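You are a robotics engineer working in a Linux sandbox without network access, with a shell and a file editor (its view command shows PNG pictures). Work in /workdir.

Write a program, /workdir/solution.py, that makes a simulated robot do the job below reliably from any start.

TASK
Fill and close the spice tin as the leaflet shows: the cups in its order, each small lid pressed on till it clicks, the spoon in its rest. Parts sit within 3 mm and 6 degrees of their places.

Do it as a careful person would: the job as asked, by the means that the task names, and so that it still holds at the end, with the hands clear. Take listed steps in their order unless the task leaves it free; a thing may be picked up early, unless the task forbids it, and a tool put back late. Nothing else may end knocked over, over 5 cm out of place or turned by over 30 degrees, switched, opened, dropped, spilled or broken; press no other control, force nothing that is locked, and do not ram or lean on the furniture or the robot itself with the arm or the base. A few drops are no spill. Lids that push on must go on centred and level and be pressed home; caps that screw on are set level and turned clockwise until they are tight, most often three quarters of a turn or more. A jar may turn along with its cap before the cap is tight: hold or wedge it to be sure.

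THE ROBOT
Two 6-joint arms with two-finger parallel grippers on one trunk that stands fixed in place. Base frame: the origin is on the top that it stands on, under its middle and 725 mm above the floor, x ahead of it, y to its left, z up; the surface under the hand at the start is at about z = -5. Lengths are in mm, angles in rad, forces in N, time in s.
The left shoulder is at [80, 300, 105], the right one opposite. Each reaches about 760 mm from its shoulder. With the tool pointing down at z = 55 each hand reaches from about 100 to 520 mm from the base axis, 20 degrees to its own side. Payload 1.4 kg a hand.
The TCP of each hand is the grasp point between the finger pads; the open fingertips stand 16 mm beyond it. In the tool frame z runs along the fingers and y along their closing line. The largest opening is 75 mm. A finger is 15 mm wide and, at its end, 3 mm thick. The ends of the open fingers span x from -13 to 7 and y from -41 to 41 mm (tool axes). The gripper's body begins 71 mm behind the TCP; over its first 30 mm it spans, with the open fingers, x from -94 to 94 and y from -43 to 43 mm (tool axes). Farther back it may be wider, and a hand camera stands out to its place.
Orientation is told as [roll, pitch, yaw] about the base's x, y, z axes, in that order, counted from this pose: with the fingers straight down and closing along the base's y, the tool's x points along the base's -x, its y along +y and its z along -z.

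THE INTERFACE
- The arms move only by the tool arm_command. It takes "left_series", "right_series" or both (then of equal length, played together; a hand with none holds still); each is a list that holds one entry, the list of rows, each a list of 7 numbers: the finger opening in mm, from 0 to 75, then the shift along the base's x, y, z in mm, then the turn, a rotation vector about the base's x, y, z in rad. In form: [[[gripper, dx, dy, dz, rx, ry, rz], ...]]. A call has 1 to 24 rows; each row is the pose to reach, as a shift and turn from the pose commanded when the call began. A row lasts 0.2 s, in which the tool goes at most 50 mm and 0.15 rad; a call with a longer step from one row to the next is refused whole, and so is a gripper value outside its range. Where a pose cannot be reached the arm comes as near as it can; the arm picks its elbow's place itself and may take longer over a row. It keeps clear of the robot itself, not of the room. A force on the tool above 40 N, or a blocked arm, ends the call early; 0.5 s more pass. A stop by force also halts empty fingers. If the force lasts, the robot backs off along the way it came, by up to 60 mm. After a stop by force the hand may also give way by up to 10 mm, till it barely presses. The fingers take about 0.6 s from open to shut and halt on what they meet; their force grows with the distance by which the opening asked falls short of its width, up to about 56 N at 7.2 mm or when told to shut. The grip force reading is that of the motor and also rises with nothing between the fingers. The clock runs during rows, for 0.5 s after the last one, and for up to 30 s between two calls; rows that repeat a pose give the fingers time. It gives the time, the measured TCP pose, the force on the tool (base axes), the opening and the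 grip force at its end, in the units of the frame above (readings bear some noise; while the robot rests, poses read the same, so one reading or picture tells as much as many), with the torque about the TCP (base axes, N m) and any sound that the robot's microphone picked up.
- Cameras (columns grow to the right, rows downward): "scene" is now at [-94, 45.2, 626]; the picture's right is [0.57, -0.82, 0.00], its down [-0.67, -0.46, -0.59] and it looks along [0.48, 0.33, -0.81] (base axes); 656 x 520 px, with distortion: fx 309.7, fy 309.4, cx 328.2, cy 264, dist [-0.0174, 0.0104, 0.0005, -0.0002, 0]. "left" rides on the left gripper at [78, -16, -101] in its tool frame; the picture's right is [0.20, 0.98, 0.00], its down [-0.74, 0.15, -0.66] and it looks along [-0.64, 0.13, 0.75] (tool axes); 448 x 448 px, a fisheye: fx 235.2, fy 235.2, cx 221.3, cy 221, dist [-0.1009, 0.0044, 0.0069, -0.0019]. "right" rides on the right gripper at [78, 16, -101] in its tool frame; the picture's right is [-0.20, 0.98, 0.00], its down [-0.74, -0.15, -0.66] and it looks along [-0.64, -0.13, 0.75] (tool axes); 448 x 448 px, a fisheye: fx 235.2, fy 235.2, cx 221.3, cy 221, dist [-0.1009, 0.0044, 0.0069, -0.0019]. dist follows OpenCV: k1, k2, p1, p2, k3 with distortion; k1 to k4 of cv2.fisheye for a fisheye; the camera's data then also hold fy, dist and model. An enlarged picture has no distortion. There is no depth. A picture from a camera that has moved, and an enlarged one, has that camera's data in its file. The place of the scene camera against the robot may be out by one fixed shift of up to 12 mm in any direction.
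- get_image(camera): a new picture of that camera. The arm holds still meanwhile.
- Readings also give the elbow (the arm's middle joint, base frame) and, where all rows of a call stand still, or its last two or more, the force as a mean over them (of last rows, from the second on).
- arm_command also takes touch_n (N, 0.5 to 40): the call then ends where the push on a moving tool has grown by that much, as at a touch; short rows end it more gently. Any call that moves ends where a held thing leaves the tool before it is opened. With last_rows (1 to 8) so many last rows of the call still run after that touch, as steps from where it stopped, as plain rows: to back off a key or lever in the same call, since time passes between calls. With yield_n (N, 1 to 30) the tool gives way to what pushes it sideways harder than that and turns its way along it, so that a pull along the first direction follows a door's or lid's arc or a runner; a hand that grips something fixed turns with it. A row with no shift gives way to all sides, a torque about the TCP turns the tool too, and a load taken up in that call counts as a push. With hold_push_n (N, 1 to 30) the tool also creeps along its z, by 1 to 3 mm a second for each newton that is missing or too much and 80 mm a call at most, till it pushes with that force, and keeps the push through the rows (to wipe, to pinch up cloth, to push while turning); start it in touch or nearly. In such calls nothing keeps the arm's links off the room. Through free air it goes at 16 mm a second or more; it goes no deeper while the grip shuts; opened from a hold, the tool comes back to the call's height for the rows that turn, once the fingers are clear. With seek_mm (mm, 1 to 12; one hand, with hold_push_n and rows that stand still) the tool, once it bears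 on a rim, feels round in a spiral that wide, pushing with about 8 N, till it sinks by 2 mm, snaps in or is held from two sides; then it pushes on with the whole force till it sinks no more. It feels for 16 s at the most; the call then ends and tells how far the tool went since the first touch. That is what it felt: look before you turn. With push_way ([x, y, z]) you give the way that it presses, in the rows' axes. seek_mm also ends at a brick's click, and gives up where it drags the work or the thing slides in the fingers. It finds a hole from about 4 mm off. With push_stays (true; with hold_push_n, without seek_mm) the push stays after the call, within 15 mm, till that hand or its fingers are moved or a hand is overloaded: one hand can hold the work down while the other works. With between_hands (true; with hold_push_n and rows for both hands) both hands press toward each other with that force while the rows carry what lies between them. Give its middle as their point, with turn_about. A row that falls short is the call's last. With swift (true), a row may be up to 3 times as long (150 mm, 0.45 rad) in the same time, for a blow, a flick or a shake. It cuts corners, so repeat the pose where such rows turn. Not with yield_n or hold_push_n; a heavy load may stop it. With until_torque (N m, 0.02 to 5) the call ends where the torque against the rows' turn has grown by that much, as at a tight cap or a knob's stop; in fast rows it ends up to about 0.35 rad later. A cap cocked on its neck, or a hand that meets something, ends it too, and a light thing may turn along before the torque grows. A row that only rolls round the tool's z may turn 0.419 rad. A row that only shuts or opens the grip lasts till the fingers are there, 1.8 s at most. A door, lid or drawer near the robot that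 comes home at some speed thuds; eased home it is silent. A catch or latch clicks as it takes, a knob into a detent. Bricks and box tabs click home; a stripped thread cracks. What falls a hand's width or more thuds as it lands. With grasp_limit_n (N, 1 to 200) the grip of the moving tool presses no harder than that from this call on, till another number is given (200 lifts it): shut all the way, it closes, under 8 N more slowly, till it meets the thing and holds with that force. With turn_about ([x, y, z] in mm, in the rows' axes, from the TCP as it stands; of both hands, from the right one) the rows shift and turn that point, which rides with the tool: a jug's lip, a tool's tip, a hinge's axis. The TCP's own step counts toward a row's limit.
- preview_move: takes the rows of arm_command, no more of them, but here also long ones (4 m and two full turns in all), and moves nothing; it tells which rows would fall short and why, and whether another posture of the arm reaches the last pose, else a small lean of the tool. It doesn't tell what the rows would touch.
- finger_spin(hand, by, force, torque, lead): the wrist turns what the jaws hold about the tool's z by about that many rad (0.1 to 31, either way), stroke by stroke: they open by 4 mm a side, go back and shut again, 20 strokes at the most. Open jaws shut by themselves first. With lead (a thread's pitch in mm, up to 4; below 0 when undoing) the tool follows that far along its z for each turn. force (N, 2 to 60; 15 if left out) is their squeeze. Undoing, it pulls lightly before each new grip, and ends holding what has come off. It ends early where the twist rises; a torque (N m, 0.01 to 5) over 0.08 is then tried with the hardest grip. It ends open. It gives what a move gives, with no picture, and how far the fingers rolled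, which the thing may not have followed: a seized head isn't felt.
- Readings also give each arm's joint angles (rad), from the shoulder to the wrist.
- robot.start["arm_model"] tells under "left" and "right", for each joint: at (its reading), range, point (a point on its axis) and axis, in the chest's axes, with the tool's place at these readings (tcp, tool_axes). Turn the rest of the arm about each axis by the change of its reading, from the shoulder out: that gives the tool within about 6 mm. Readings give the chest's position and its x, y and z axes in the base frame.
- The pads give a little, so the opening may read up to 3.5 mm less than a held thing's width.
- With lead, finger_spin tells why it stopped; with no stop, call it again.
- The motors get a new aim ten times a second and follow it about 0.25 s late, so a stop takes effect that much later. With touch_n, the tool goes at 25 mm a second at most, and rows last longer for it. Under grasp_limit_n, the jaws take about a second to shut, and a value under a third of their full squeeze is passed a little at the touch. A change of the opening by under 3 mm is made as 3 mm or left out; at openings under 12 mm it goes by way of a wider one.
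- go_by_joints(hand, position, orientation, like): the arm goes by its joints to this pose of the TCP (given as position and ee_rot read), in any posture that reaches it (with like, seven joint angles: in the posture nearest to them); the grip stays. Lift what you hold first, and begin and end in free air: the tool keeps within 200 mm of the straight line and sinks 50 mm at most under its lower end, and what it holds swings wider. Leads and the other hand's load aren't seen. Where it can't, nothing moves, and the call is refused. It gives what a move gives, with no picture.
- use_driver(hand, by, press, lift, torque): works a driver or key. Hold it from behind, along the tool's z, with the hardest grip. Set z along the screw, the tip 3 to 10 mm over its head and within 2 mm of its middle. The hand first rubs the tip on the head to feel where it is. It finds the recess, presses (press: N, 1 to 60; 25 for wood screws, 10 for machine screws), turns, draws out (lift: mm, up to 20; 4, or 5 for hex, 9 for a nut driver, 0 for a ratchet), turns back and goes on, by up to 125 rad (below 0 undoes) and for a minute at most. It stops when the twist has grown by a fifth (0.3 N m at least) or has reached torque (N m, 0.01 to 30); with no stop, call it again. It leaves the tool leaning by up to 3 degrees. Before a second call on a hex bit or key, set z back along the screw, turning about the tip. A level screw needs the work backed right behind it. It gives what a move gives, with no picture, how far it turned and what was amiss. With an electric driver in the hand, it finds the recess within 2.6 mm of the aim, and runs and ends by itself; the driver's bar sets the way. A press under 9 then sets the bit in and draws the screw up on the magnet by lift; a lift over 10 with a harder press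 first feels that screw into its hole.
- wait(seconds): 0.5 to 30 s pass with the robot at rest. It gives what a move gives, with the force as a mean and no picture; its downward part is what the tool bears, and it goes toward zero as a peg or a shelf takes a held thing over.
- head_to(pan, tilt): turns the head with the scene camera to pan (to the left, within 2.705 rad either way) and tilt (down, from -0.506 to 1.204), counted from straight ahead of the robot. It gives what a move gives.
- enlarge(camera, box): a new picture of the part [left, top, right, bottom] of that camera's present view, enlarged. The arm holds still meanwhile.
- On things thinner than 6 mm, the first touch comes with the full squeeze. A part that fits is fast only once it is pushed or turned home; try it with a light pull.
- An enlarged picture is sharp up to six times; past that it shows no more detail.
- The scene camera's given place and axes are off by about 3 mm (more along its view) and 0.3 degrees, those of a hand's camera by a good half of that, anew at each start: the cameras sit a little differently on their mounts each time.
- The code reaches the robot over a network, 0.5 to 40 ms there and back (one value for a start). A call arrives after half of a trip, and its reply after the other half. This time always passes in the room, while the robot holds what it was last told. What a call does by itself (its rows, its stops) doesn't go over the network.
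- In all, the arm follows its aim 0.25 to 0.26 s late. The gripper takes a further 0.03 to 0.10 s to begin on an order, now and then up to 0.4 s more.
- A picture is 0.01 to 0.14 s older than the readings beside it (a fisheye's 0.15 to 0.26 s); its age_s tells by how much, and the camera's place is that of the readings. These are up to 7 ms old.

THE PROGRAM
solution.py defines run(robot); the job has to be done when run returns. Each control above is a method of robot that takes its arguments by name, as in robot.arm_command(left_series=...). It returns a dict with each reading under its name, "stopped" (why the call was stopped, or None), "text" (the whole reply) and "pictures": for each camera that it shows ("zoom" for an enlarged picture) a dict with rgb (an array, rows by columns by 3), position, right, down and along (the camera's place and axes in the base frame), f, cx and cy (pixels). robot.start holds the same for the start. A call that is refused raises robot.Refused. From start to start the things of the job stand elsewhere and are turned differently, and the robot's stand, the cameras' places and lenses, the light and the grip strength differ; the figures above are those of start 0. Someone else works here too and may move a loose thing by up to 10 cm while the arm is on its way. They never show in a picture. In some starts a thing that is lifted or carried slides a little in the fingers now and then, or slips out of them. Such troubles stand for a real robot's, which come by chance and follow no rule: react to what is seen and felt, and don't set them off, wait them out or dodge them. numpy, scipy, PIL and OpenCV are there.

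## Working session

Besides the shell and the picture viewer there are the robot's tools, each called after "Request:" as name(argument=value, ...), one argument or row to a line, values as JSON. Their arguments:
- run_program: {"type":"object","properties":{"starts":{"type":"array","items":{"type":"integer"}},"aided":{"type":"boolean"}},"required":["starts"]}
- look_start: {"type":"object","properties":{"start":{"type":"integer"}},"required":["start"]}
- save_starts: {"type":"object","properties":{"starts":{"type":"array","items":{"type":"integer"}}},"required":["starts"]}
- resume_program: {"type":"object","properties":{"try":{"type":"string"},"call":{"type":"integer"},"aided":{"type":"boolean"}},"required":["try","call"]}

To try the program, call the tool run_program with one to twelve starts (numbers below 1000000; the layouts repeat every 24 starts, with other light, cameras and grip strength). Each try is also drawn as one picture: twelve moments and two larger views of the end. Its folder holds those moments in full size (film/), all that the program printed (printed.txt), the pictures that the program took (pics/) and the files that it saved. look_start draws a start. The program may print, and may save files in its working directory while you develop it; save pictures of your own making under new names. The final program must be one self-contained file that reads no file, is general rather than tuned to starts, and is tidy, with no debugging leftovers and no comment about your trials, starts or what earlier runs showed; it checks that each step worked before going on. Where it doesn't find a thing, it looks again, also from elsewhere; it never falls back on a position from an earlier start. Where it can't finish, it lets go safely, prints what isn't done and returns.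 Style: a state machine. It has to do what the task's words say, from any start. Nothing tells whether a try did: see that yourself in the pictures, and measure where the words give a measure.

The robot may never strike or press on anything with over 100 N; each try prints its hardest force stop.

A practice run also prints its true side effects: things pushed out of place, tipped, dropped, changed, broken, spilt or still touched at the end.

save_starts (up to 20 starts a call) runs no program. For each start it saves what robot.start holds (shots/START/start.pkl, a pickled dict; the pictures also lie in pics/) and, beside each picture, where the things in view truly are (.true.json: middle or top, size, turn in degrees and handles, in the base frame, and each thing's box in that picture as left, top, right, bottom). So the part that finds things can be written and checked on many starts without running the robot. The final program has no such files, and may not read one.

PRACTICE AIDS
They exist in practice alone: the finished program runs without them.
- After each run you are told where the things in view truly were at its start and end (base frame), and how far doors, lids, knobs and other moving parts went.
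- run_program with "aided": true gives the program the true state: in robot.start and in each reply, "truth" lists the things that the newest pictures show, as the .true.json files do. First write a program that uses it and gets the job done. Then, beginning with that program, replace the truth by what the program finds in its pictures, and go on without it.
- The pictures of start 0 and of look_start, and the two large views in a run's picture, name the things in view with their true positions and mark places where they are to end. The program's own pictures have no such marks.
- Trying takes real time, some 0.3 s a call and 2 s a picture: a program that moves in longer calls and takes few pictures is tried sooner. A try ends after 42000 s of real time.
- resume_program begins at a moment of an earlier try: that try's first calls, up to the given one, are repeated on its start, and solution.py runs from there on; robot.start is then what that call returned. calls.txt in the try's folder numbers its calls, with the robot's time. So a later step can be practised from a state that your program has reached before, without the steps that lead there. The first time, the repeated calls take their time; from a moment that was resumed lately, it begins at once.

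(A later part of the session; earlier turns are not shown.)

```bash
cd /workdir; cat src/b_sight.py
```

```text
# ---------------------------------------------------------------- pictures

class Picture:
    """An enlarged, undistorted picture and its edges."""
    BINS = 12

    def __init__(self, data, camera):
        self.camera = camera
        self.rgb = np.ascontiguousarray(data["rgb"])
        self.f = data["f"]
        self.centre = np.array([data["cx"], data["cy"]]) - 0.5
        self.size = np.array(self.rgb.shape[1::-1])
        lab = cv2.cvtColor(self.rgb.astype(np.float32) / 255, cv2.COLOR_RGB2Lab)
        self.lab = cv2.GaussianBlur(lab, (0, 0), 0.7)
        self.gx, self.gy = cv2.Scharr(self.lab, -1, 1, 0) / 32, cv2.Scharr(self.lab, -1, 0, 1) / 32
        along = (self.gx ** 2 - self.gy ** 2).sum(2)
        skew = 2 * (self.gx * self.gy).sum(2)
        angle, strength = np.arctan2(skew, along) / 2, 100 * np.sqrt(np.hypot(along, skew))
        edges = cv2.Canny((strength * np.cos(angle)).astype(np.int16),
                          (strength * np.sin(angle)).astype(np.int16), 130, 260, L2gradient=True)
        rows, columns = np.nonzero(edges)
        self.distances = np.empty((self.BINS, *edges.shape), np.float32)
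        for index in range(self.BINS):
            alike = np.abs(np.sin(angle[rows, columns] - index * np.pi / self.BINS)) < 0.3
            blank = np.ones(edges.shape, np.uint8)
            blank[rows[alike], columns[alike]] = 0
            self.distances[index] = cv2.distanceTransform(blank, cv2.DIST_L2, 3)

    def pixels(self, points):
        """The pixels of points that are given in the camera's frame."""
        return self.centre + self.f * points[..., :2] / np.maximum(points[..., 2:], 1e-3)

    def holds(self, pixels):
        return ((pixels > 3) & (pixels < self.size - 4)).all(-1)

    def colours(self, pixels):
        columns, rows = np.rint(pixels).clip(0, self.size - 1).astype(int).T
        return self.lab[rows, columns]

    def miss(self, pixels, normals, cap):
        """How far each pixel is from an edge with that normal, as a share of cap."""
        bins = np.rint(np.arctan2(normals[..., 1], normals[..., 0]) / np.pi * self.BINS)
        columns = np.rint(pixels[..., 0].clip(0, self.size[0] - 1)).astype(np.int32)
        rows = np.rint(pixels[..., 1].clip(0, self.size[1] - 1)).astype(np.int32)
        return np.minimum(self.distances[bins.astype(np.int32) % self.BINS, rows, columns] / cap, 1)

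    def nearest_edge(self, pixels, normals, reach):
        """The offset along each normal to the nearest edge across it, and that edge's strength."""
        offsets = np.arange(-np.ceil(reach) - 1, np.ceil(reach) + 1.1, 0.5)
        spots = (pixels[:, None] + offsets[:, None] * normals[:, None]).astype(np.float32)
        gx, gy = (cv2.remap(g, spots, None, cv2.INTER_CUBIC) for g in (self.gx, self.gy))
        nx, ny = normals[:, None, :1], normals[:, None, 1:]
        across = np.linalg.norm(gx * nx + gy * ny, axis=2)
        along = np.linalg.norm(gy * nx - gx * ny, axis=2)[:, 2:-2]
        before, here, after = across[:, :-4], across[:, 2:-2], across[:, 4:]
        peak = (here >= across[:, 1:-3]) & (here > across[:, 3:-1]) & (here > 1.2)
        peak &= (here > np.maximum(before, after)) & (along < here / 2)
        nudge = (before - after) / np.minimum(before - 2 * here + after, -1e-6) / 2
        found = np.where(peak, offsets[2:-2] + nudge.clip(-0.5, 0.5), 99.0)
        nearest = np.arange(len(pixels)), np.abs(found).argmin(1)
        return found[nearest], here[nearest]


def behind_tube(points, eye, tube, slack=0.25):
    """Tells for each point whether the upright tube stands between it and the eye."""
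    x, inner, outer, bottom, top = tube
    start, way = points[:, :2] - (x, 0), eye - points
    rise = np.where(np.abs(way[:, 2]) < 1e-6, 1e-6, way[:, 2])
    ends = (np.array([[bottom + slack], [top - slack]]) - points[:, 2]) / rise
    first, last = ends.min(0).clip(0, 1), ends.max(0).clip(0, 1)
    closest = (-(start * way[:, :2]).sum(1) / ((way[:, :2] ** 2).sum(1) + 1e-9)).clip(first, last)
    radii = [np.hypot(*(start + t[:, None] * way[:, :2]).T) for t in (closest, first, last)]
    return (last > first) & (radii[0] < outer - slack) & (np.maximum(*radii[1:]) > inner + slack)


def behind_hull(points, eye, planes, slack=0.8):
    """Tells for each point whether the convex body stands between it and the eye."""
    outside = points @ planes[:, :3].T + planes[:, 3] - slack
    rate = (eye - points) @ planes[:, :3].T + 1e-12
    crossing = -outside / rate
    enter = np.where(rate < 0, crossing, 0).max(1).clip(0, None)
    return enter < np.where(rate > 0, crossing, 1).min(1)


def arm_hulls(joints, hand, opening):
    """Convex bodies that cover the fingers, the hand and the arm, each as a list of planes."""
    bodies = [carry(hand, finger_points(opening, side, heights))
              for side in (-1, 1) for heights in ((TIP, 12), (12, 50, 70))]
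    bracket = np.vstack([HAND_CAMERA, corners((20, 30), (-14, 14), (120, 145))])
    bodies += [carry(hand, HAND_BODY), carry(hand, corners((10, 78), (-34, 34), (100, 200)))]
    shoulder, elbow, pitch, _ = links(joints)
    bodies += [carry(shoulder, corners((-28, 28), (-30, 30), (-60, UPPER_ARM + 30))),
               carry(elbow, corners((-25, 35), (-45, 45), (-35, 70))),
               carry(elbow, np.vstack([corners((-85, -20), (-45, 45), (0, 60)),
                                       corners((-30, 30), (-34, 34), (FOREARM + 30,))])),
               carry(pitch, corners((-35, 70), (-35, 35), (-105, 30))), carry(hand, bracket)]
    return [ConvexHull(body).equations for body in bodies]


# ---------------------------------------------------------------- the model of the scene

@dataclass(eq=False)
class Frame:
    """A pose that the filter keeps, relative to its parent."""
    name: str
    slot: slice
    shape: Shape = None
    parent: "Frame" = None
    local: np.ndarray = field(default_factory=lambda: np.eye(4))
    known: bool = False    # it has been found, and not been missed since
    unsure: bool = False   # it may have moved by more than the width of a rim
    sightings: int = 0
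    last_heading: float = 0.0
    colours: dict = field(default_factory=dict)    # what each camera saw

    def root(self):
        return self if self.parent is None else self.parent.root()

    def rides_on(self, other):
        return self.parent is not None and (self.parent is other or self.parent.rides_on(other))

    def located(self):
        return self.known and (self.parent is None or self.parent.located())


@dataclass
class Trace:
    """The points of a part's edges that a picture should show, in the part's frame."""
    points: np.ndarray
    steps: np.ndarray
    weight: np.ndarray
    in_view: float


@dataclass
class Fit:
    """A correction of the filter, and the share of each part's edges that it explains."""
    change: np.ndarray
    covariance: np.ndarray
    match: dict


def spread(flat, high, tilt, spin):
    return np.array([flat, flat, high, tilt * DEG, tilt * DEG, spin * DEG])


class Scene:
    """An error-state Kalman filter over the arm's errors and a tree of frames."""
    ARM_SPREAD = np.r_[[0.02] * 3, [0.045] * 3, 10, 10, 8, 0.015, 0.03, 0.01, 0.012, 0.01, 0.01]
    PLAY = spread(0.8, 0.45, 0.25, 0.25)
    ASTRAY = spread(4, 3, 5, 4)             # how far off a part may be that has just been handled,
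    SHOVED = spread(5, 0.3, 0.2, 0.5)       # one that lies loose,
    JOSTLED = spread(1.2, 0.3, 0.2, 0.5)    # and one that sits on its seat
    GOOD_MATCH, FULL_VIEW = 0.55, 0.75

    def __init__(self):
        self.arm_errors = np.zeros(len(self.ARM_SPREAD))
        self.covariance = np.diag(self.ARM_SPREAD ** 2)
        self.frames, self.parts = [], []
        self.bumps = []    # the poses in which the hand has met something
        self.hulls = []    # what the arm covered when the last picture was taken
        self.joints, self.opening = None, WIDE_OPEN
        self.random = np.random.default_rng(0)
        self.hand = self.add("hand", self.PLAY)
        self.hand.known = True
        self.hand_camera = self.add("left", spread(1.7, 2, 0.2, 0.2), self.hand, CAMERA_SEAT)
        self.head_camera = self.add("scene", spread(6, 7, 0.35, 0.35))

    def add(self, name, sigma, parent=None, local=np.eye(4)):
        start = len(self.covariance)
        frame = Frame(name, slice(start, start + 6), parent=parent, local=local)
        self.covariance = np.pad(self.covariance, (0, 6))
        self.covariance[frame.slot, frame.slot] = np.diag(sigma ** 2)
        self.frames.append(frame)
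        return frame

    def add_part(self, name, shape):
        part = self.add(name, self.ASTRAY)
        part.shape = shape
        self.parts.append(part)
        return part

    def known_parts(self):
        return [part for part in self.parts if part.located()]

    def bears_parts(self, part):
        return any(other.parent is part for other in self.parts)

    # The arm's errors: joint offsets, sag, and the pose of its foot.

    @staticmethod
    def joint_errors(errors, q):
        upper, fore = np.sin(q[..., 1:2]), np.sin(q[..., 1:2] + q[..., 2:3] - FOREARM_BEND) - 1
        return (errors[:6] + upper * [0, errors[12], 0, 0, 0, 0]
                + fore * [0, errors[13], errors[14], 0, 0, 0])

    @staticmethod
    def foot(errors):
        return shift(*SHOULDER) @ motion(errors[6:12]) @ shift(*-SHOULDER)

    def true_hand(self, joints, change=0.0):
        errors = self.arm_errors + change
        return self.foot(errors) @ links(joints + self.joint_errors(errors, joints))[-1]

    def read_joints(self, hand):
        """What the joints read when the hand truly has this pose."""
        true = joints_for(inverse(self.foot(self.arm_errors)) @ hand @ inverse(self.hand.local))
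        return true - self.joint_errors(self.arm_errors, true - self.arm_errors[:6])

    # Poses and their uncertainty.

    def pose(self, frame, change=None):
        if frame is None:
            return np.eye(4)
        local = frame.local if change is None else frame.local @ motion(change[frame.slot])
        if frame is self.hand:
            errors = 0.0 if change is None else change[:len(self.arm_errors)]
            return self.true_hand(self.joints, errors) @ local
        return self.pose(frame.parent, change) @ local

    def twists(self, frame):
        """How the frame moves, as a twist in the work frame, with each number of the state."""
        if frame is None:
            return np.zeros((6, len(self.covariance)))
        twists, pose = self.twists(frame.parent), self.pose(frame)
        axes = pose[:3, :3]
        twists[:, frame.slot] = np.block([[axes, np.cross(pose[:3, 3], axes.T).T],
                                          [0 * axes, axes]])
        if frame is self.hand:
            back = inverse(self.true_hand(self.joints))
            for index, step in enumerate(np.eye(len(self.arm_errors)) * 1e-6):
                rate = (self.true_hand(self.joints, step) @ back - np.eye(4)) * 1e6
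                twists[:, index] = *rate[:3, 3], rate[2, 1], rate[0, 2], rate[1, 0]
        return twists

    def fade(self, frame, keep, sigma):
        """Keeps that share of what is known about the frame and adds new uncertainty."""
        self.covariance[frame.slot] *= keep
        self.covariance[:, frame.slot] *= keep
        self.covariance[frame.slot, frame.slot] += np.diag(sigma ** 2)

    def loosen(self, part, sigma):
        self.fade(part, 1.0, sigma)
        part.unsure |= bool(sigma[0] > 1)

    def put(self, part, pose, sigma, parent=None):
        part.parent, part.local = parent, inverse(self.pose(parent)) @ pose
        self.fade(part, 0.0, sigma)
        part.unsure = True

    def make_root(self, part, sigma):
        """Lets the part's parent ride on the part, by which it is tracked from now on."""
        parent, pose, under = part.parent, self.pose(part), self.pose(part.parent)
        self.put(part, pose, sigma)
        self.put(parent, under, sigma / 10, part)

    def hand_moved(self, joints, opening):
        """Takes new readings; the farther the arm went, the less is known of its play."""
        travel = 1.0 if self.joints is None else np.abs(joints - self.joints).max()
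        keep = 0.85 * np.exp(-travel / 0.4)
        self.hand.local = motion(keep * difference(self.hand.local, np.eye(4)))
        self.fade(self.hand, keep, self.PLAY * np.sqrt(1 - keep ** 2))
        self.joints, self.opening = joints, opening

    def accept(self, fit):
        self.arm_errors = self.arm_errors + fit.change[:len(self.arm_errors)]
        for frame in self.frames:
            frame.local = frame.local @ motion(fit.change[frame.slot])
        self.covariance = (fit.covariance + fit.covariance.T) / 2
        for part in fit.match:
            part.known, part.unsure, part.last_heading = True, False, heading(self.pose(part))
            part.sightings += 1

    # Fitting edges.

    def hidden(self, points, eye, parts, change=None, by_arm=True):
        hidden = np.zeros(len(points), bool)
        middle = points.mean(0)
        way, size = unit(middle - eye), np.linalg.norm(points - middle, axis=1).max()
        for part in parts:
            pose = self.pose(part, change)
            if np.linalg.norm(np.cross(pose[:3, 3] - eye, way)) < size + part.shape.radius + 64:
                back = inverse(pose)
                for tube in part.shape.tubes:
                    hidden |= behind_tube(carry(back, points), carry(back, eye), tube)
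        for planes in self.hulls if by_arm else ():
            if (planes[:, :3] @ eye + planes[:, 3]).max() > 8:
                hidden |= behind_hull(points, eye, planes)
        return hidden

    def trace(self, picture, part, change=None):
        edges, pose = part.shape.edges, self.pose(part, change)
        camera = self.pose(picture.camera, change)
        eye = camera[:3, 3]
        points, shows = edges.seen_from(carry(inverse(pose), eye))
        shows &= ~self.hidden(carry(pose, points), eye, [part], change, by_arm=False)
        whole = edges.weight[shows].sum()
        to_camera = inverse(camera) @ pose
        pixels = picture.pixels(carry(to_camera, points))
        shows &= picture.holds(pixels)
        if shows.any():
            others = [other for other in self.known_parts() if other is not part]
            shows[shows] = ~self.hidden(carry(pose, points[shows]), eye, others, change)
        length = np.linalg.norm(picture.pixels(carry(to_camera, points + edges.steps)) - pixels,
                                axis=1)
        weight = edges.weight * np.minimum(length / 6, 1)
        return Trace(points[shows], edges.steps[shows], weight[shows],
                     edges.weight[shows].sum() / max(whole, 1))

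    def projection(self, picture, part, trace, change):
        """The trace's pixels and normals, and how the pixels move with a twist of the part."""
        pose, camera = self.pose(part, change), self.pose(picture.camera, change)
        to_camera = inverse(camera) @ pose
< truncated lines 314-318 >
... pull = (picture.f * camera[:3, :2].T - slope) / np.maximum(seen[:, 2], 1)[:, None, None]
        flow = np.concatenate([pull, np.cross(carry(pose, trace.points)[:, None], pull)], axis=2)
        return pixels, ahead[:, ::-1] * (1, -1), flow

    def rough_change(self, picture, traces, twists):
        """Searches the six ways in which the picture is least certain for the best overlay."""
        views = [(*self.projection(picture, part, trace, None), trace.weight, twists[part])
                 for part, trace in traces.items()]
        pixels, normals, weight = (np.concatenate([view[i] for view in views]) for i in (0, 1, 3))
        flow = np.concatenate([view[2] @ view[4] for view in views])
        count = min(len(weight), 220)
        some = np.searchsorted(np.cumsum(weight), (np.arange(count) + 0.5) / count * weight.sum())
        pixels, normals, root = pixels[some], normals[some], np.linalg.cholesky(self.covariance)
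        across = np.einsum("ij,ijk->ik", normals, flow[some]) @ root
        basis = root @ np.linalg.eigh(across.T @ across)[1][:, -6:]
        moves = (flow[some] @ basis).reshape(-1, 6).T.astype(np.float32)
        doubt = np.linalg.norm(across) / np.sqrt(count)
        crowd = int(np.clip(100 * doubt, 300, 1500))
        tries = np.vstack([np.zeros(6), 1.2 * self.random.normal(size=(2 * crowd, 6))])
        for cap in np.geomspace(np.clip(doubt, 3, 12), 2, 11):
            moved = pixels + (tries.astype(np.float32) @ moves).reshape(len(tries), -1, 2)
            cost = picture.miss(moved, normals, cap).mean(1) + 0.002 * (tries ** 2).sum(1)
            best = tries[np.argsort(cost)[:max(25, crowd // 25)]]
            jitter = self.random.normal(size=(crowd, len(best))) @ (best - best.mean(0))
            tries = np.vstack([best, best[self.random.integers(len(best), size=crowd)]
                               + 0.65 * jitter / np.sqrt(len(best))])
        return basis @ best[0]

    def fit(self, picture, parts, start=None):
        """Fits the parts' edges to the picture, leaving the filter as it is."""
        def traces_at(change):
            traces = {part: self.trace(picture, part, change) for part in parts}
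            return {part: trace for part, trace in traces.items() if len(trace.points) > 8}

        camera = self.twists(picture.camera)
        twists = {part: self.twists(part) - camera for part in parts}
        prior = np.linalg.inv(self.covariance)
        match, change = dict.fromkeys(parts, 0.0), start
        if change is None:
            traces = traces_at(None)
            change = self.rough_change(picture, traces, twists) if traces else np.zeros(len(prior))
        traces = traces_at(change)
        for reach in (5, 4, 3, 2.4, 2, 2):
            information, pull = prior.copy(), -prior @ change
            for part, trace in traces.items():
                pixels, normals, flow = self.projection(picture, part, trace, change)
                offset, strength = picture.nearest_edge(pixels, normals, reach)
                weight = trace.weight * np.clip(1 - (offset / reach) ** 2, 0, 1) ** 2
                weight *= 0.5 * np.minimum(strength / 4, 1)
                rows = np.einsum("ij,ijk->ik", normals, flow)
                information += twists[part].T @ (rows.T @ (rows * weight[:, None])) @ twists[part]
                pull += twists[part].T @ (rows.T @ (weight * offset))
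                scale = np.linalg.norm(rows[:, :3], axis=1)
                near = np.abs(offset) < np.clip(0.3 * scale, 1.2, 2)
                burnt_out = ~near & (picture.colours(pixels)[:, 0] > 97)
                match[part] = np.average(near, weights=trace.weight * (1 - 0.7 * burnt_out))
            change = change + np.linalg.solve(information, pull)
        return Fit(change, np.linalg.inv(information), match)

    def picture(self, data, camera):
        """Takes in a new picture, with the pose that the robot gives for its camera."""
        given = shift(*data["position"])
        left, _, right = np.linalg.svd(np.c_[data["right"], data["down"], data["along"]])
        given[:3, :3] = left @ right
        if camera is self.hand_camera:
            self.joints = joints_for(given @ inverse(CAMERA_SEAT))
        elif not camera.known:
            camera.local, camera.known = given, True
        self.hulls = arm_hulls(self.joints, self.pose(self.hand), self.opening)
        return Picture(data, camera)

    def observe(self, picture):
        """Corrects the filter by a picture; gives the match of the parts that it shows,
        and how much should have been in view of those that it lacks."""
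        traces = {part: self.trace(picture, part) for part in self.known_parts()}
        expected = [part for part, trace in traces.items()
                    if trace.in_view > 0.15 and trace.weight.sum() > 12]
        steady = [part for part in expected if not part.unsure and part.parent is not self.hand]
        seen = {}
        if steady:
            fit = self.fit(picture, steady)
            good = [part for part in steady if fit.match[part] > self.GOOD_MATCH + 0.1]
            if good:
                fit = fit if good == steady else self.fit(picture, good, fit.change)
                self.accept(fit)
                seen.update(fit.match)
        lacking = {}
        expected.sort(key=lambda part: (part.parent is not None, -traces[part].weight.sum()))
        for part in expected:
            plain = traces[part].in_view > 0.4 or traces[part].weight.sum() > 80
            settled = part.root() in lacking or any(other.rides_on(part) for other in seen)
            if part not in seen:
                seen.update(self.fit_alone(picture, part, around=plain and not settled))
            if part not in seen and plain:
                lacking[part] = traces[part].in_view
            if part in seen and part.parent is None and traces[part].in_view > self.FULL_VIEW:
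                self.study(picture, part)
        return seen, lacking

    def study(self, picture, part):
        """Uses a full view of a loose part for its colour, or for a check of its spin."""
        if part.shape is CUP:
            self.note_colour(picture, part)
        if part.shape.marks and not self.bears_parts(part):
            spin = self.best_spin(picture, part, by=0.2)
            if spin:
                self.put(part, part.local @ turn(z=spin), spread(1, 0.2, 0.1, 3))
                self.fit_alone(picture, part)

    def fit_alone(self, picture, part, around=False):
        """Fits one part where it is expected or, if that fails, somewhere around there."""
        fit = self.fit(picture, [part])
        if around and fit.match[part] < self.GOOD_MATCH + 0.15:
            before = self.covariance.copy()
            if part.unsure or part.parent is self.hand:
                self.fade(part, 1.0, self.ASTRAY)
            else:
                self.fade(part, 1.0, self.JOSTLED if part.parent else self.SHOVED)
            wider = self.fit(picture, [part])
            self.covariance = before
            if wider.match[part] > fit.match[part] + 0.12:
                fit = wider
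        if fit.match[part] < self.GOOD_MATCH:
            return {}
        self.accept(fit)
        return fit.match

    # Finding parts anywhere in a picture.

    def circles(self, picture, shape, floor):
        """Places on the level floor where the picture shows the shape's key circle, best first."""
        camera = self.pose(picture.camera)
        radius, height = shape.key
        grid = np.dstack(np.meshgrid(*(np.arange(0, size, 2.0) for size in picture.size)))
        rays = np.dstack([(grid - picture.centre) / picture.f, np.ones(grid.shape[:2])])
        depth = (floor + height - camera[2, 3]) / np.minimum(rays @ camera[2, :3], -0.15)
        centres = (rays * depth[..., None]).astype(np.float32)
        rim = (circle(radius, 0, 24) @ camera[:3, :3]).astype(np.float32)
        cap = np.clip(0.07 * picture.f * radius / np.abs(depth), 2.5, 8)
        cost = np.ones(depth.shape, np.float32)
        for rows in np.array_split(np.arange(len(cost)), 12):
            pixels = picture.pixels(centres[rows, :, None] + rim)
            normals = (np.roll(pixels, 1, 2) - np.roll(pixels, -1, 2))[..., ::-1] * (1, -1)
            miss = picture.miss(pixels, normals, cap[rows, :, None])
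            cost[rows] = np.where(picture.holds(pixels), miss, 0.8).mean(2)
        least = (cost == cv2.erode(cost, np.ones((7, 7)))) & (cost < 0.62)
        least &= (depth > 0) & (picture.f > 0.85 * depth)
        best = np.argsort(cost[least])[:60]
        return carry(camera, centres[least][best]) - height * UP

    def best_spin(self, picture, part, change=None, by=0.0):
        """The turn about the part's axis that fits its marks best, if it is better by so much."""
        marks, half = part.shape.marks, part.shape.period / 2
        to_camera = inverse(self.pose(picture.camera, change)) @ self.pose(part, change)

        def cost(spin):
            pose = to_camera @ turn(z=spin)
            points, shows = marks.seen_from(inverse(pose)[:3, 3])
            pixels = picture.pixels(carry(pose, points))
            ahead = picture.pixels(carry(pose, points + marks.steps)) - pixels
            miss = picture.miss(pixels, ahead[:, ::-1] * (1, -1), 4.0)
            return np.where(picture.holds(pixels), miss, 0.9)[shows].mean()

        spin = min(np.arange(-half, half, 1.5 * DEG), key=cost)
        return spin if cost(spin) < cost(0) - by else 0.0

    def note_colour(self, picture, cup):
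        """Notes the Lab colour of the cup's spice and of its paint, which is alike."""
        camera, pose = self.pose(picture.camera), self.pose(cup)
        rings = (10, FILL_HEIGHT), (20, FILL_HEIGHT), (29.5, 10), (29.5, 17), (29.5, 24)
        points = carry(pose, np.vstack([circle(radius, z, 30) for radius, z in rings]))
        pixels = picture.pixels(carry(inverse(camera), points))
        shows = picture.holds(pixels) & ~self.hidden(points, camera[:3, 3], self.known_parts())
        if shows.sum() > 40 or not cup.colours:
            colour = np.median(picture.colours(pixels[shows] if shows.any() else pixels), axis=0)
            cup.colours.setdefault(picture.camera.name, []).append(colour)

    def colour(self, cup):
        """The cup's colour as the hand's camera sees it, or would see it."""
        def seen(part, camera):
            return np.median(part.colours[camera.name], axis=0)

        if self.hand_camera.name in cup.colours:
            return seen(cup, self.hand_camera)
        casts = [seen(part, self.hand_camera) - seen(part, self.head_camera)
                 for part in self.parts if len(part.colours) == 2]
        return seen(cup, self.head_camera) + sum(casts) / max(len(casts), 1)

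    def could_lie(self, spot, shape):
        """Tells whether such a part could lie at the spot: on something, in nothing, within
        reach and short of the leaflet behind the tin."""
        hollow = TIN_INSIDE if shape is TIN else -np.inf
        lowest = highest = 0.0
        for part in self.known_parts():
            pose = self.pose(part)
            if part.shape is TIN and carry(inverse(pose), spot)[0] > LEAFLET_X:
                return False
            if pose[2, 3] > spot[2] + shape.height - 8:
                continue
            for x, inner, outer, _, height in part.shape.tubes:
                top = carry(pose, (x, 0, height))
                apart = np.linalg.norm((top - spot)[:2])
                overlap = min(shape.radius + outer - apart, apart + shape.radius - inner,
                              apart + outer - hollow)
                lowest = max(lowest, top[2] * (overlap > 8))
                highest = max(highest, top[2] * (overlap > 0))
        return lowest - 5 < spot[2] < highest + 8 and np.linalg.norm(spot - SHOULDER) < REACH

    def mimicked(self, spot, shape, eye):
        """Tells whether a known part, nearer or farther, looks from there like one at the spot."""
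        way = spot + shape.key[1] * UP - eye
        for part in self.known_parts():
            other = carry(self.pose(part), part.shape.key[1] * UP) - eye
            scale = (way[2] / shape.key[0]) / (other[2] / part.shape.key[0])
            in_line = np.linalg.norm(np.cross(way, unit(other))) < 0.3 * shape.radius
            if in_line and 0.7 < scale < 1.4 and abs(way[2] - other[2]) > 12:
                return True
        return False

    def try_at(self, picture, part, spot, sigma):
        """Puts the part at the spot and gives its fit there, if that leaves no doubt."""
        self.put(part, shift(*spot) @ turn(z=part.last_heading), sigma)
        if self.trace(picture, part).in_view < 0.4:
            return None
        if part.shape.marks and not self.bears_parts(part):
            centred = None if part.shape is SPOON else self.fit(picture, [part]).change
            part.local = part.local @ turn(z=self.best_spin(picture, part, centred))
        trust = min(self.trace(picture, part).in_view / 0.7, 1)
        if trust < 0.7:
            return None
        fit = self.fit(picture, [part])
        return fit if trust * fit.match[part] > part.shape.sure_match else None

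    def search(self, picture, sigma, on_the_mat):
        """Looks all over the picture for the parts that are not known."""
        def missing(shape):
            return [part for part in self.parts if part.shape is shape and not part.known]

        finds, eye = [], self.pose(picture.camera)[:3, 3]
        for shape in filter(missing, SHAPES):
            count = 4 + sum(part.shape is shape for part in self.parts)
            for floor in shape.floors[:1] if on_the_mat else shape.floors:
                spots = [spot for spot in self.circles(picture, shape, floor)
                         if self.could_lie(spot, shape) and not self.mimicked(spot, shape, eye)]
                for spot in spots[:count]:
                    fit = self.try_at(picture, missing(shape)[0], spot, sigma)
                    if fit:
                        finds.append((min(fit.match.values()), shape, spot))
        for cup in missing(CUP):
            if sum(map(len, cup.colours.values())) < 3 or len(missing(CUP)) > 1:
                cup.colours = {}
        for _, shape, spot in sorted(finds, key=lambda find: -find[0]):
            if missing(shape) and self.could_lie(spot, shape):
                self.adopt(picture, missing(shape)[0], spot, sigma)

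    def adopt(self, picture, part, spot, sigma):
        """Makes the part known at the spot, if it fits there."""
        fit = self.try_at(picture, part, spot, sigma)
        if fit:
            self.fade(part, 1.0, spread(30, 0, 0, 10 * (part.shape.period > 0)))
            if self.bears_parts(part):
                self.fade(part, 0.0, spread(30, 1, 0.2, 1))
            self.accept(self.fit(picture, [part], fit.change))
            part.sightings = 1
            if part.shape is CUP and not part.colours:
                self.note_colour(picture, part)
```

```bash
cd /workdir; cat src/c_plan.py src/d_robot.py
```

```text
# ---------------------------------------------------------------- choosing a grip

@dataclass
class Grip:
    """The hand's poses in the part's frame before and after closing, and its opening before."""
    cost: float
    reach: np.ndarray
    hold: np.ndarray
    opening: float = WIDE_OPEN


@dataclass
class Handling:
    """How a kind of part is held and put in its place."""
    width: float               # where it is gripped
    squeeze: float
    openings: tuple            # for coming down on it, from the usual one to the tightest
    stages: tuple              # the heights over its seat at which it is aligned
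    grips: list
    overtravel: float = 1.2    # how far under its seat the soft arm is sent to set it down
    slides: tuple = (0,)       # how far it may slide down by itself where the fingers can't follow
    freedom: tuple = (1,) * 6  # how freely it shifts along and turns about its axes when held


def grip_pose(lean, x, z):
    """The hand with this lean, and the end of its fingers at x, reaching down to z."""
    return shift(x, 0, z + 5 * abs(np.sin(lean))) @ turn(y=-lean) @ shift(-0.6, 0, -TIP)


def cup_grips():
    """Grips on the cup's outside; the longer the line of contact, the better."""
    wall = np.outer(np.arange(12, CUP_HEIGHT, 0.25), UP)
    grips = []
    for lean, x, depth in product(range(0, 45, 4), range(-6, 7), (10, 12, 15, 20)):
        pose = grip_pose(lean * DEG, x, CUP_HEIGHT - depth)
        across, _, high = carry(inverse(pose), wall).T
        near, far = finger_span(high)
        inside = np.clip(np.minimum(across - near, far - across) / 2 - 0.5, 0, 1) * (high > TIP)
        contact = 0.25 * inside.sum()
        if contact > 5:
            grips.append(Grip(25 / contact + (lean / 50) ** 2, pose, pose))
    return grips


def small_lid_grips():
    grips = []
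    for lean in range(0, 41, 4):
        pose = grip_pose(lean * DEG, 0.05 * lean - 1, 9.5)
        grips.append(Grip(((lean - 8) / 20) ** 2, pose, pose))
    return grips


def big_lid_grips():
    grips = []
    for lean, spin in product(range(0, 41, 5), range(0, 360, 10)):
        pose = turn(z=spin * DEG) @ grip_pose(lean * DEG, 0, 15)
        grips.append(Grip(((lean - 15) / 20) ** 2, pose, pose))
    return grips


def spoon_grips():
    """Grips on the handle, best with the bowl on the camera's side. Far away, the fingers
    close askew, which turns the spoon square to them."""
    grips = []
    for lean, skew, x, way in product(range(0, 46, 5), range(-50, 51, 10), (-32, -44, -56),
                                      (0, 180)):
        reach, hold = (shift(x) @ turn(z=spin * DEG) @ grip_pose(lean * DEG, 0, 2)
                       for spin in (way + skew, way))
        cost = ((lean - 12) / 25) ** 2 + (skew / 15) ** 2 + ((x + 32) / 20) ** 2
        grips.append(Grip(cost + 2 * (way == 0), reach, hold))
    return grips


HANDLING = {
    CUP: Handling(58, 22, (WIDE_OPEN, 62), (38, 12), cup_grips(), slides=(0, 4, 7, 10, 13)),
    SMALL_LID: Handling(14, 45, (40, 24), (9,), small_lid_grips()),
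    BIG_LID: Handling(28, 50, (60, 40), (18, 10), big_lid_grips(), overtravel=5),
    SPOON: Handling(11, 22, (60, 30, 19), (8,), spoon_grips(),
                    freedom=(1, 0.25, 0.7, 0.2, 0.4, 0.25)),
}
HOVER, LOW_LIFT, CLEAR_AIR = 36.0, 48.0, 14.0
SPINS = np.array([turn(z=spin * DEG) for spin in range(0, 360, 5)])
FINGER_END, FINGER_ROOT = (-16, -13, -10, -7, -4, 0, 4, 8, 12, 16, 20, 25, 30, 36), (43, 50, 60, 70)
STOPOVERS = (-50, 190), (-50, -190), (80, 180)
OWN_COLUMNS = (SHOULDER[:2], 80.0), ((0, 0), 60.0)


def joint_margin(joints):
    return np.minimum(joints - JOINT_RANGE[:, 0], JOINT_RANGE[:, 1] - joints).min(-1)


def carry_many(poses, points):
    return points @ poses[..., :3, :3].swapaxes(-1, -2) + poses[..., None, :3, 3]


def likeness(hands, other):
    """1 for a pose of the hand that is the other one, falling to 0 for those far from it."""
    apart = np.linalg.norm(carry_many(hands - other, HAND_BULK), axis=-1).mean(-1)
    return np.exp(-(apart / 40) ** 2)


def own_clearance(scene, hands):
    """How far the hand stays from the arm's foot and from the head's pole."""
    hands = inverse(scene.foot(scene.arm_errors)) @ hands
    points = carry_many(hands, HAND_BULK)[..., :2]
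    return np.min([np.linalg.norm(points - middle, axis=-1).min(-1) - radius
                   for middle, radius in OWN_COLUMNS], axis=0)


class Site:
    """The surroundings of a pose of a part, on which the hand comes straight down."""

    def __init__(self, scene, part, pose, rise=LOW_LIFT):
        self.scene, self.part, self.pose, self.rise = scene, part, pose, rise
        self.handling = HANDLING[part.shape]
        self.spins = SPINS[:1] if part.shape.period else SPINS
        self.to_tin = inverse(scene.pose(scene.parts[0]))
        self.tubes = []
        for other in scene.known_parts():
            where = scene.pose(other)
            if other is not part and np.linalg.norm((where - pose)[:2, 3]) < 260:
                self.tubes += [(carry(where, (x, 0, top)), inner or -np.inf, outer)
                               for x, inner, outer, _, top in other.shape.tubes]

    def clearance(self, points):
        """The least gap between each set of points and the parts around."""
        gap = np.full(len(points), 99.0)
        span = np.linalg.norm(points[..., :2] - self.pose[:2, 3], axis=-1).max()
        for top, inner, outer in self.tubes:
            low = points[:, points[..., 2].min(0) < top[2] + 12] - top
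            if low.size and np.linalg.norm(top[:2] - self.pose[:2, 3]) < span + outer + 12:
                radius = np.hypot(low[..., 0], low[..., 1])
                beside = np.maximum(inner - radius, radius - outer)
                gap = np.minimum(gap, np.maximum(beside, low[..., 2]).min(1))
        return gap

    def blindness(self, hands):
        """How much of the place under the fingers the tin's wall hides from the camera."""
        cameras = carry(self.to_tin, (hands @ CAMERA_SEAT)[:, :3, 3])
        tips = carry(self.to_tin, (hands @ shift(z=TIP))[:, :3, 3])
        return np.mean([behind_tube(tips + z * UP, cameras, TIN.tubes[0])
                        for z in range(-30, 10, 5)], axis=0)

    def costs(self, poses, opening, height=0.0):
        """The cost of the hand that high over these poses in the part's frame, by pose and spin."""
        hands = (shift(z=height) @ self.pose @ self.spins @ np.array(poses)[:, None])
        hands = hands.reshape(-1, 4, 4)
        margin = np.minimum(*(joint_margin(self.scene.read_joints(shift(z=rise) @ hands))
                              for rise in (0, self.rise - height)))
        own = own_clearance(self.scene, hands)
        possible = (margin > 0.02) & (own > 0)
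        costs = np.full(len(hands), np.inf)
        if possible.any():
            hands, margin, own = hands[possible], margin[possible], own[possible]
            ends, roots = (np.vstack([finger_points(opening, side, heights, 5) for side in (-1, 1)])
                           for heights in (FINGER_END, FINGER_ROOT))
            bulk = carry_many(hands, np.vstack([roots, HAND_BULK]))
            gap = np.min([self.clearance(carry_many(hands, ends)), self.clearance(bulk) - 6,
                          bulk[..., 2].min(1) - 6], axis=0)
            costs[possible] = (12 * np.exp(-margin / 0.04) + ((15 - own).clip(0) / 8) ** 2
                               + (joints_for(hands)[:, 5] / 2.5) ** 2 + 2 * self.blindness(hands)
                               + np.where(gap > -1, 20 * np.exp(-gap / 1.5), np.inf)
                               + 6 * sum(likeness(hands, bump) for bump in self.scene.bumps))
        return costs.reshape(len(poses), -1)

    def taking(self, grips):
        """The cost of taking the part from here, by opening, grip and spin. Fingers that come
        down askew need the widest opening."""
        narrowing = np.array([[1 if np.allclose(grip.reach, grip.hold) else 30] for grip in grips])
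        return np.array([self.costs([grip.reach for grip in grips], opening) + rank * narrowing
                         for rank, opening in enumerate(self.handling.openings)])

    def placing(self, holds):
        """The cost of setting the part down here, by slide, pose and spin."""
        return np.array([self.costs(holds, self.handling.openings[-1], slide) + (slide / 6) ** 2
                         for slide in self.handling.slides])


def plan_grip(source, target):
    """The best grip for taking a part from one site to another, or None."""
    grips = sorted(source.handling.grips, key=lambda grip: grip.cost)
    best, bound, count = None, np.inf, 1500 // len(source.spins)
    for batch in (grips[first:first + count] for first in range(0, len(grips), count)):
        placing = target.placing([grip.hold for grip in batch]).min((0, 2))
        costs = source.taking(batch) + (placing + [grip.cost for grip in batch])[:, None]
        if costs.min() < bound:
            opening, index, spin = np.unravel_index(costs.argmin(), costs.shape)
            grip, spin, bound = batch[index], source.spins[spin], costs.min()
            best = Grip(bound, spin @ grip.reach, spin @ grip.hold,
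                        source.handling.openings[opening])
    return best


def plan_route(source, target):
    """The grip for a part, and a stopover on the mat if it should be taken anew from there."""
    scene, part = source.scene, source.part
    best = plan_grip(source, target), None
    bound = best[0].cost - 6 if best[0] else np.inf
    if bound > 0 and (part.shape.period or bound == np.inf):
        spots = [scene.pose(scene.parts[0]) @ shift(*spot) for spot in STOPOVERS]
        free = [spot for spot in spots
                if Site(scene, part, spot).clearance(carry(spot, circle(45, 0, 24))[None]) > 0]
        for spot, spin in product(free[:2], SPINS[::4] if part.shape.period else SPINS[:1]):
            stopover = Site(scene, part, spot @ spin)
            first, second = plan_grip(source, stopover), plan_grip(stopover, target)
            if first and second and second.cost + first.cost / 4 < bound:
                best, bound = (first, stopover), second.cost + first.cost / 4
    return best
# ---------------------------------------------------------------- moving and looking

class Setback(Exception):
    """A step did not go as it should."""


class Arm:
    """Moves the left hand to true poses. Every move counts from the pose that is read."""
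    SWIFT, GENTLE, SLOW = 42.0, 20.0, 7.0
    ROW_TURN = 0.135
    ROWS = 22
    FIRM_TOUCH, HARDEST_PUSH = 10.0, 33.0

    def __init__(self, robot, scene):
        self.robot, self.scene = robot, scene
        self.asked_opening = WIDE_OPEN
        self.clicked, self.push = False, 0.0
        self.take(robot.start)

    def take(self, reply):
        roll, pitch, yaw = reply["left_ee_rot"]
        read = shift(*reply["left_position"]) @ turn(z=yaw) @ turn(y=pitch) @ turn(x=roll)
        self.scene.hand_moved(joints_for(read), reply["left_opening"])
        self.push = reply["left_ft_force"][2]

    def pose(self):
        return self.scene.pose(self.scene.hand)

    def command(self, steps, **options):
        rows = [[float(self.asked_opening), *map(float, step)] for step in steps]
        try:
            reply = self.robot.arm_command(left_series=[rows], **options)
        except self.robot.Refused as refusal:
            raise Setback(f"a move was refused: {refusal}") from refusal
        self.take(reply)
        self.clicked |= bool(re.search(r"heard:.*(snap|click)", reply["text"]))
        if "force" in (reply["stopped"] or ""):
            self.bump()
        if reply["stopped"] or "out of reach" in reply["text"]:
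            raise Setback(f"a move ended early: {reply['stopped'] or 'out of reach'}")

    def bump(self):
        self.scene.bumps.append(self.pose())
        raise Setback("something is in the way")

    def set_fingers(self, opening, squeeze=None):
        wait = 2 + int(abs(opening - self.scene.opening) / 25)
        self.asked_opening = opening
        self.command(np.zeros((wait, 6)), **({"grasp_limit_n": squeeze} if squeeze else {}))

    def paced(self, path, pace):
        """One pose for each row along the path, starting and ending at half the pace."""
        steps = np.array([difference(b, a) for a, b in zip(path, path[1:])])
        lengths = np.maximum(np.linalg.norm(steps[:, :3], axis=1) / pace,
                             np.linalg.norm(steps[:, 3:], axis=1) / self.ROW_TURN) + 1e-9
        count = int(np.ceil(lengths.sum()))
        shares = np.r_[(np.arange(count) + 0.5) / count, 1] if lengths.sum() > 0.5 else [1]
        marks = np.interp(shares, np.r_[0, lengths.cumsum()] / lengths.sum(), range(len(path)))
        indices = np.minimum(marks.astype(int), len(steps) - 1)
        return [displaced(path[i], (mark - i) * steps[i]) for i, mark in zip(indices, marks)]

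    def follow(self, *legs):
        """Goes along the legs, each a list of poses and a pace, and comes to rest."""
        rows = [links(self.scene.joints)[-1]]
        for poses, pace in legs:
            path = [links(self.scene.read_joints(pose))[-1] for pose in poses]
            rows += self.paced(rows[-1:] + path, pace)
        while len(rows) > 1:
            steps = [difference(row, rows[0]) for row in rows[1:self.ROWS + 1]]
            rows = rows[len(steps):]
            self.command(steps + steps[-1:] * (2 if len(rows) == 1 else 0))

    def go(self, pose, pace=GENTLE):
        self.follow(([pose], pace))

    def press_till_click(self, pose):
        """Pushes down over that pose in small steps, and eases off after a click or a hard push."""
        home, pushed = links(self.scene.read_joints(pose))[-1], np.zeros(6)
        with suppress(Setback):
            while not self.clicked and self.push < self.HARDEST_PUSH and pushed[2] > -30:
                step = 0.6 * difference(home, links(self.scene.joints)[-1])
                step[2] = -2
                pushed += step
                self.command([step] * 3)
            self.command([-pushed * share for share in (0.25, 0.5, 0.7, 0.7)])

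    def lower_to_touch(self):
        depths = np.linspace(0, self.pose()[2, 3] + TIP, self.ROWS)
        with suppress(Setback):
            self.command(np.outer(depths, [0, 0, -1, 0, 0, 0]), touch_n=self.FIRM_TOUCH)

    def raised(self, pose, height):
        """The pose lifted to that height, or as near to it as the arm reaches."""
        poses = np.array([shift(z=rise) @ pose
                          for rise in np.linspace(max(height - pose[2, 3], 0), 0, 30)])
        in_reach = joint_margin(self.scene.read_joints(poses)) > 0.03
        return poses[in_reach.argmax()] if in_reach.any() else pose

    def swing(self, start, end, height):
        """A way round the arm's foot from start to end, at that height where the arm reaches it."""
        joints = joints_for(np.array([start, end]))
        offsets = np.array([start[:3, 3], end[:3, 3]]) - SHOULDER
        polar = np.c_[np.hypot(*offsets[:, :2].T), np.arctan2(offsets[:, 1], offsets[:, 0])]
        poses = []
        for share in np.linspace(0, 1, 17)[1:-1]:
            mix = np.array([1 - share, share])
            pose, (radius, bearing) = links(mix @ joints)[-1], mix @ polar
            outward = turn(z=bearing)[:3, 0]
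            pose[:3, 3] = SHOULDER + radius * outward + (offsets[:, 2].min() - 5) * UP
            while own_clearance(self.scene, pose) < 6:
                pose[:3, 3] += 3 * outward
            poses.append(self.raised(pose, max(height, mix @ offsets[:, 2] + SHOULDER[2])))
        return poses + [end]

    def travel(self, goal, height):
        """Goes straight up, across with the TCP at that height or more, and straight down."""
        start, end = self.raised(self.pose(), height), self.raised(goal, height)
        self.follow(([start], self.GENTLE), (self.swing(start, end, height), self.SWIFT),
                    ([goal], self.GENTLE))


class Eyes:
    """Takes enlarged pictures with the hand's and the head's camera."""
    HEAD = {"pan": 0.5, "tilt": 0.95}

    def __init__(self, robot, scene):
        self.robot, self.scene = robot, scene
        robot.head_to(**self.HEAD)
        self.whole = robot.get_image(camera="scene")["pictures"]["scene"]

    def enlarged(self, camera, box):
        data = self.robot.enlarge(camera=camera.name, box=box)["pictures"]["zoom"]
        return self.scene.picture(data, camera)

    def from_hand(self, point=None):
        """A picture of the fingertips and what lies round them, reaching back to the point."""
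        camera = self.scene.hand_camera
        top = min(55 + 2.5 * slant(self.scene.pose(self.scene.hand)) / DEG, 120)
        if point is not None:
            _, y, depth = carry(inverse(self.scene.pose(camera)), point)
            top = np.clip(150 + 235 * np.arctan2(y, depth), 45, top)
        return self.enlarged(camera, [100, int(top), 340, int(top) + 225])

    def from_head(self, point, radius):
        """A picture of all that lies within the radius of the point."""
        whole = self.whole
        x, y, depth = (np.subtract(point, whole["position"]) @ whole[axis]
                       for axis in ("right", "down", "along"))
        half = whole["f"] * radius / depth * np.hypot(1, np.array([x, y]) / depth)
        middle = np.array([whole["cx"], whole["cy"]]) + whole["f"] * np.array([x, y]) / depth
        middle = middle.clip(half, np.array(whole["rgb"].shape[1::-1]) - half - 1)
        box = [int(value) for value in (*(middle - half), *(middle + half))]
        return self.enlarged(self.scene.head_camera, box)
```

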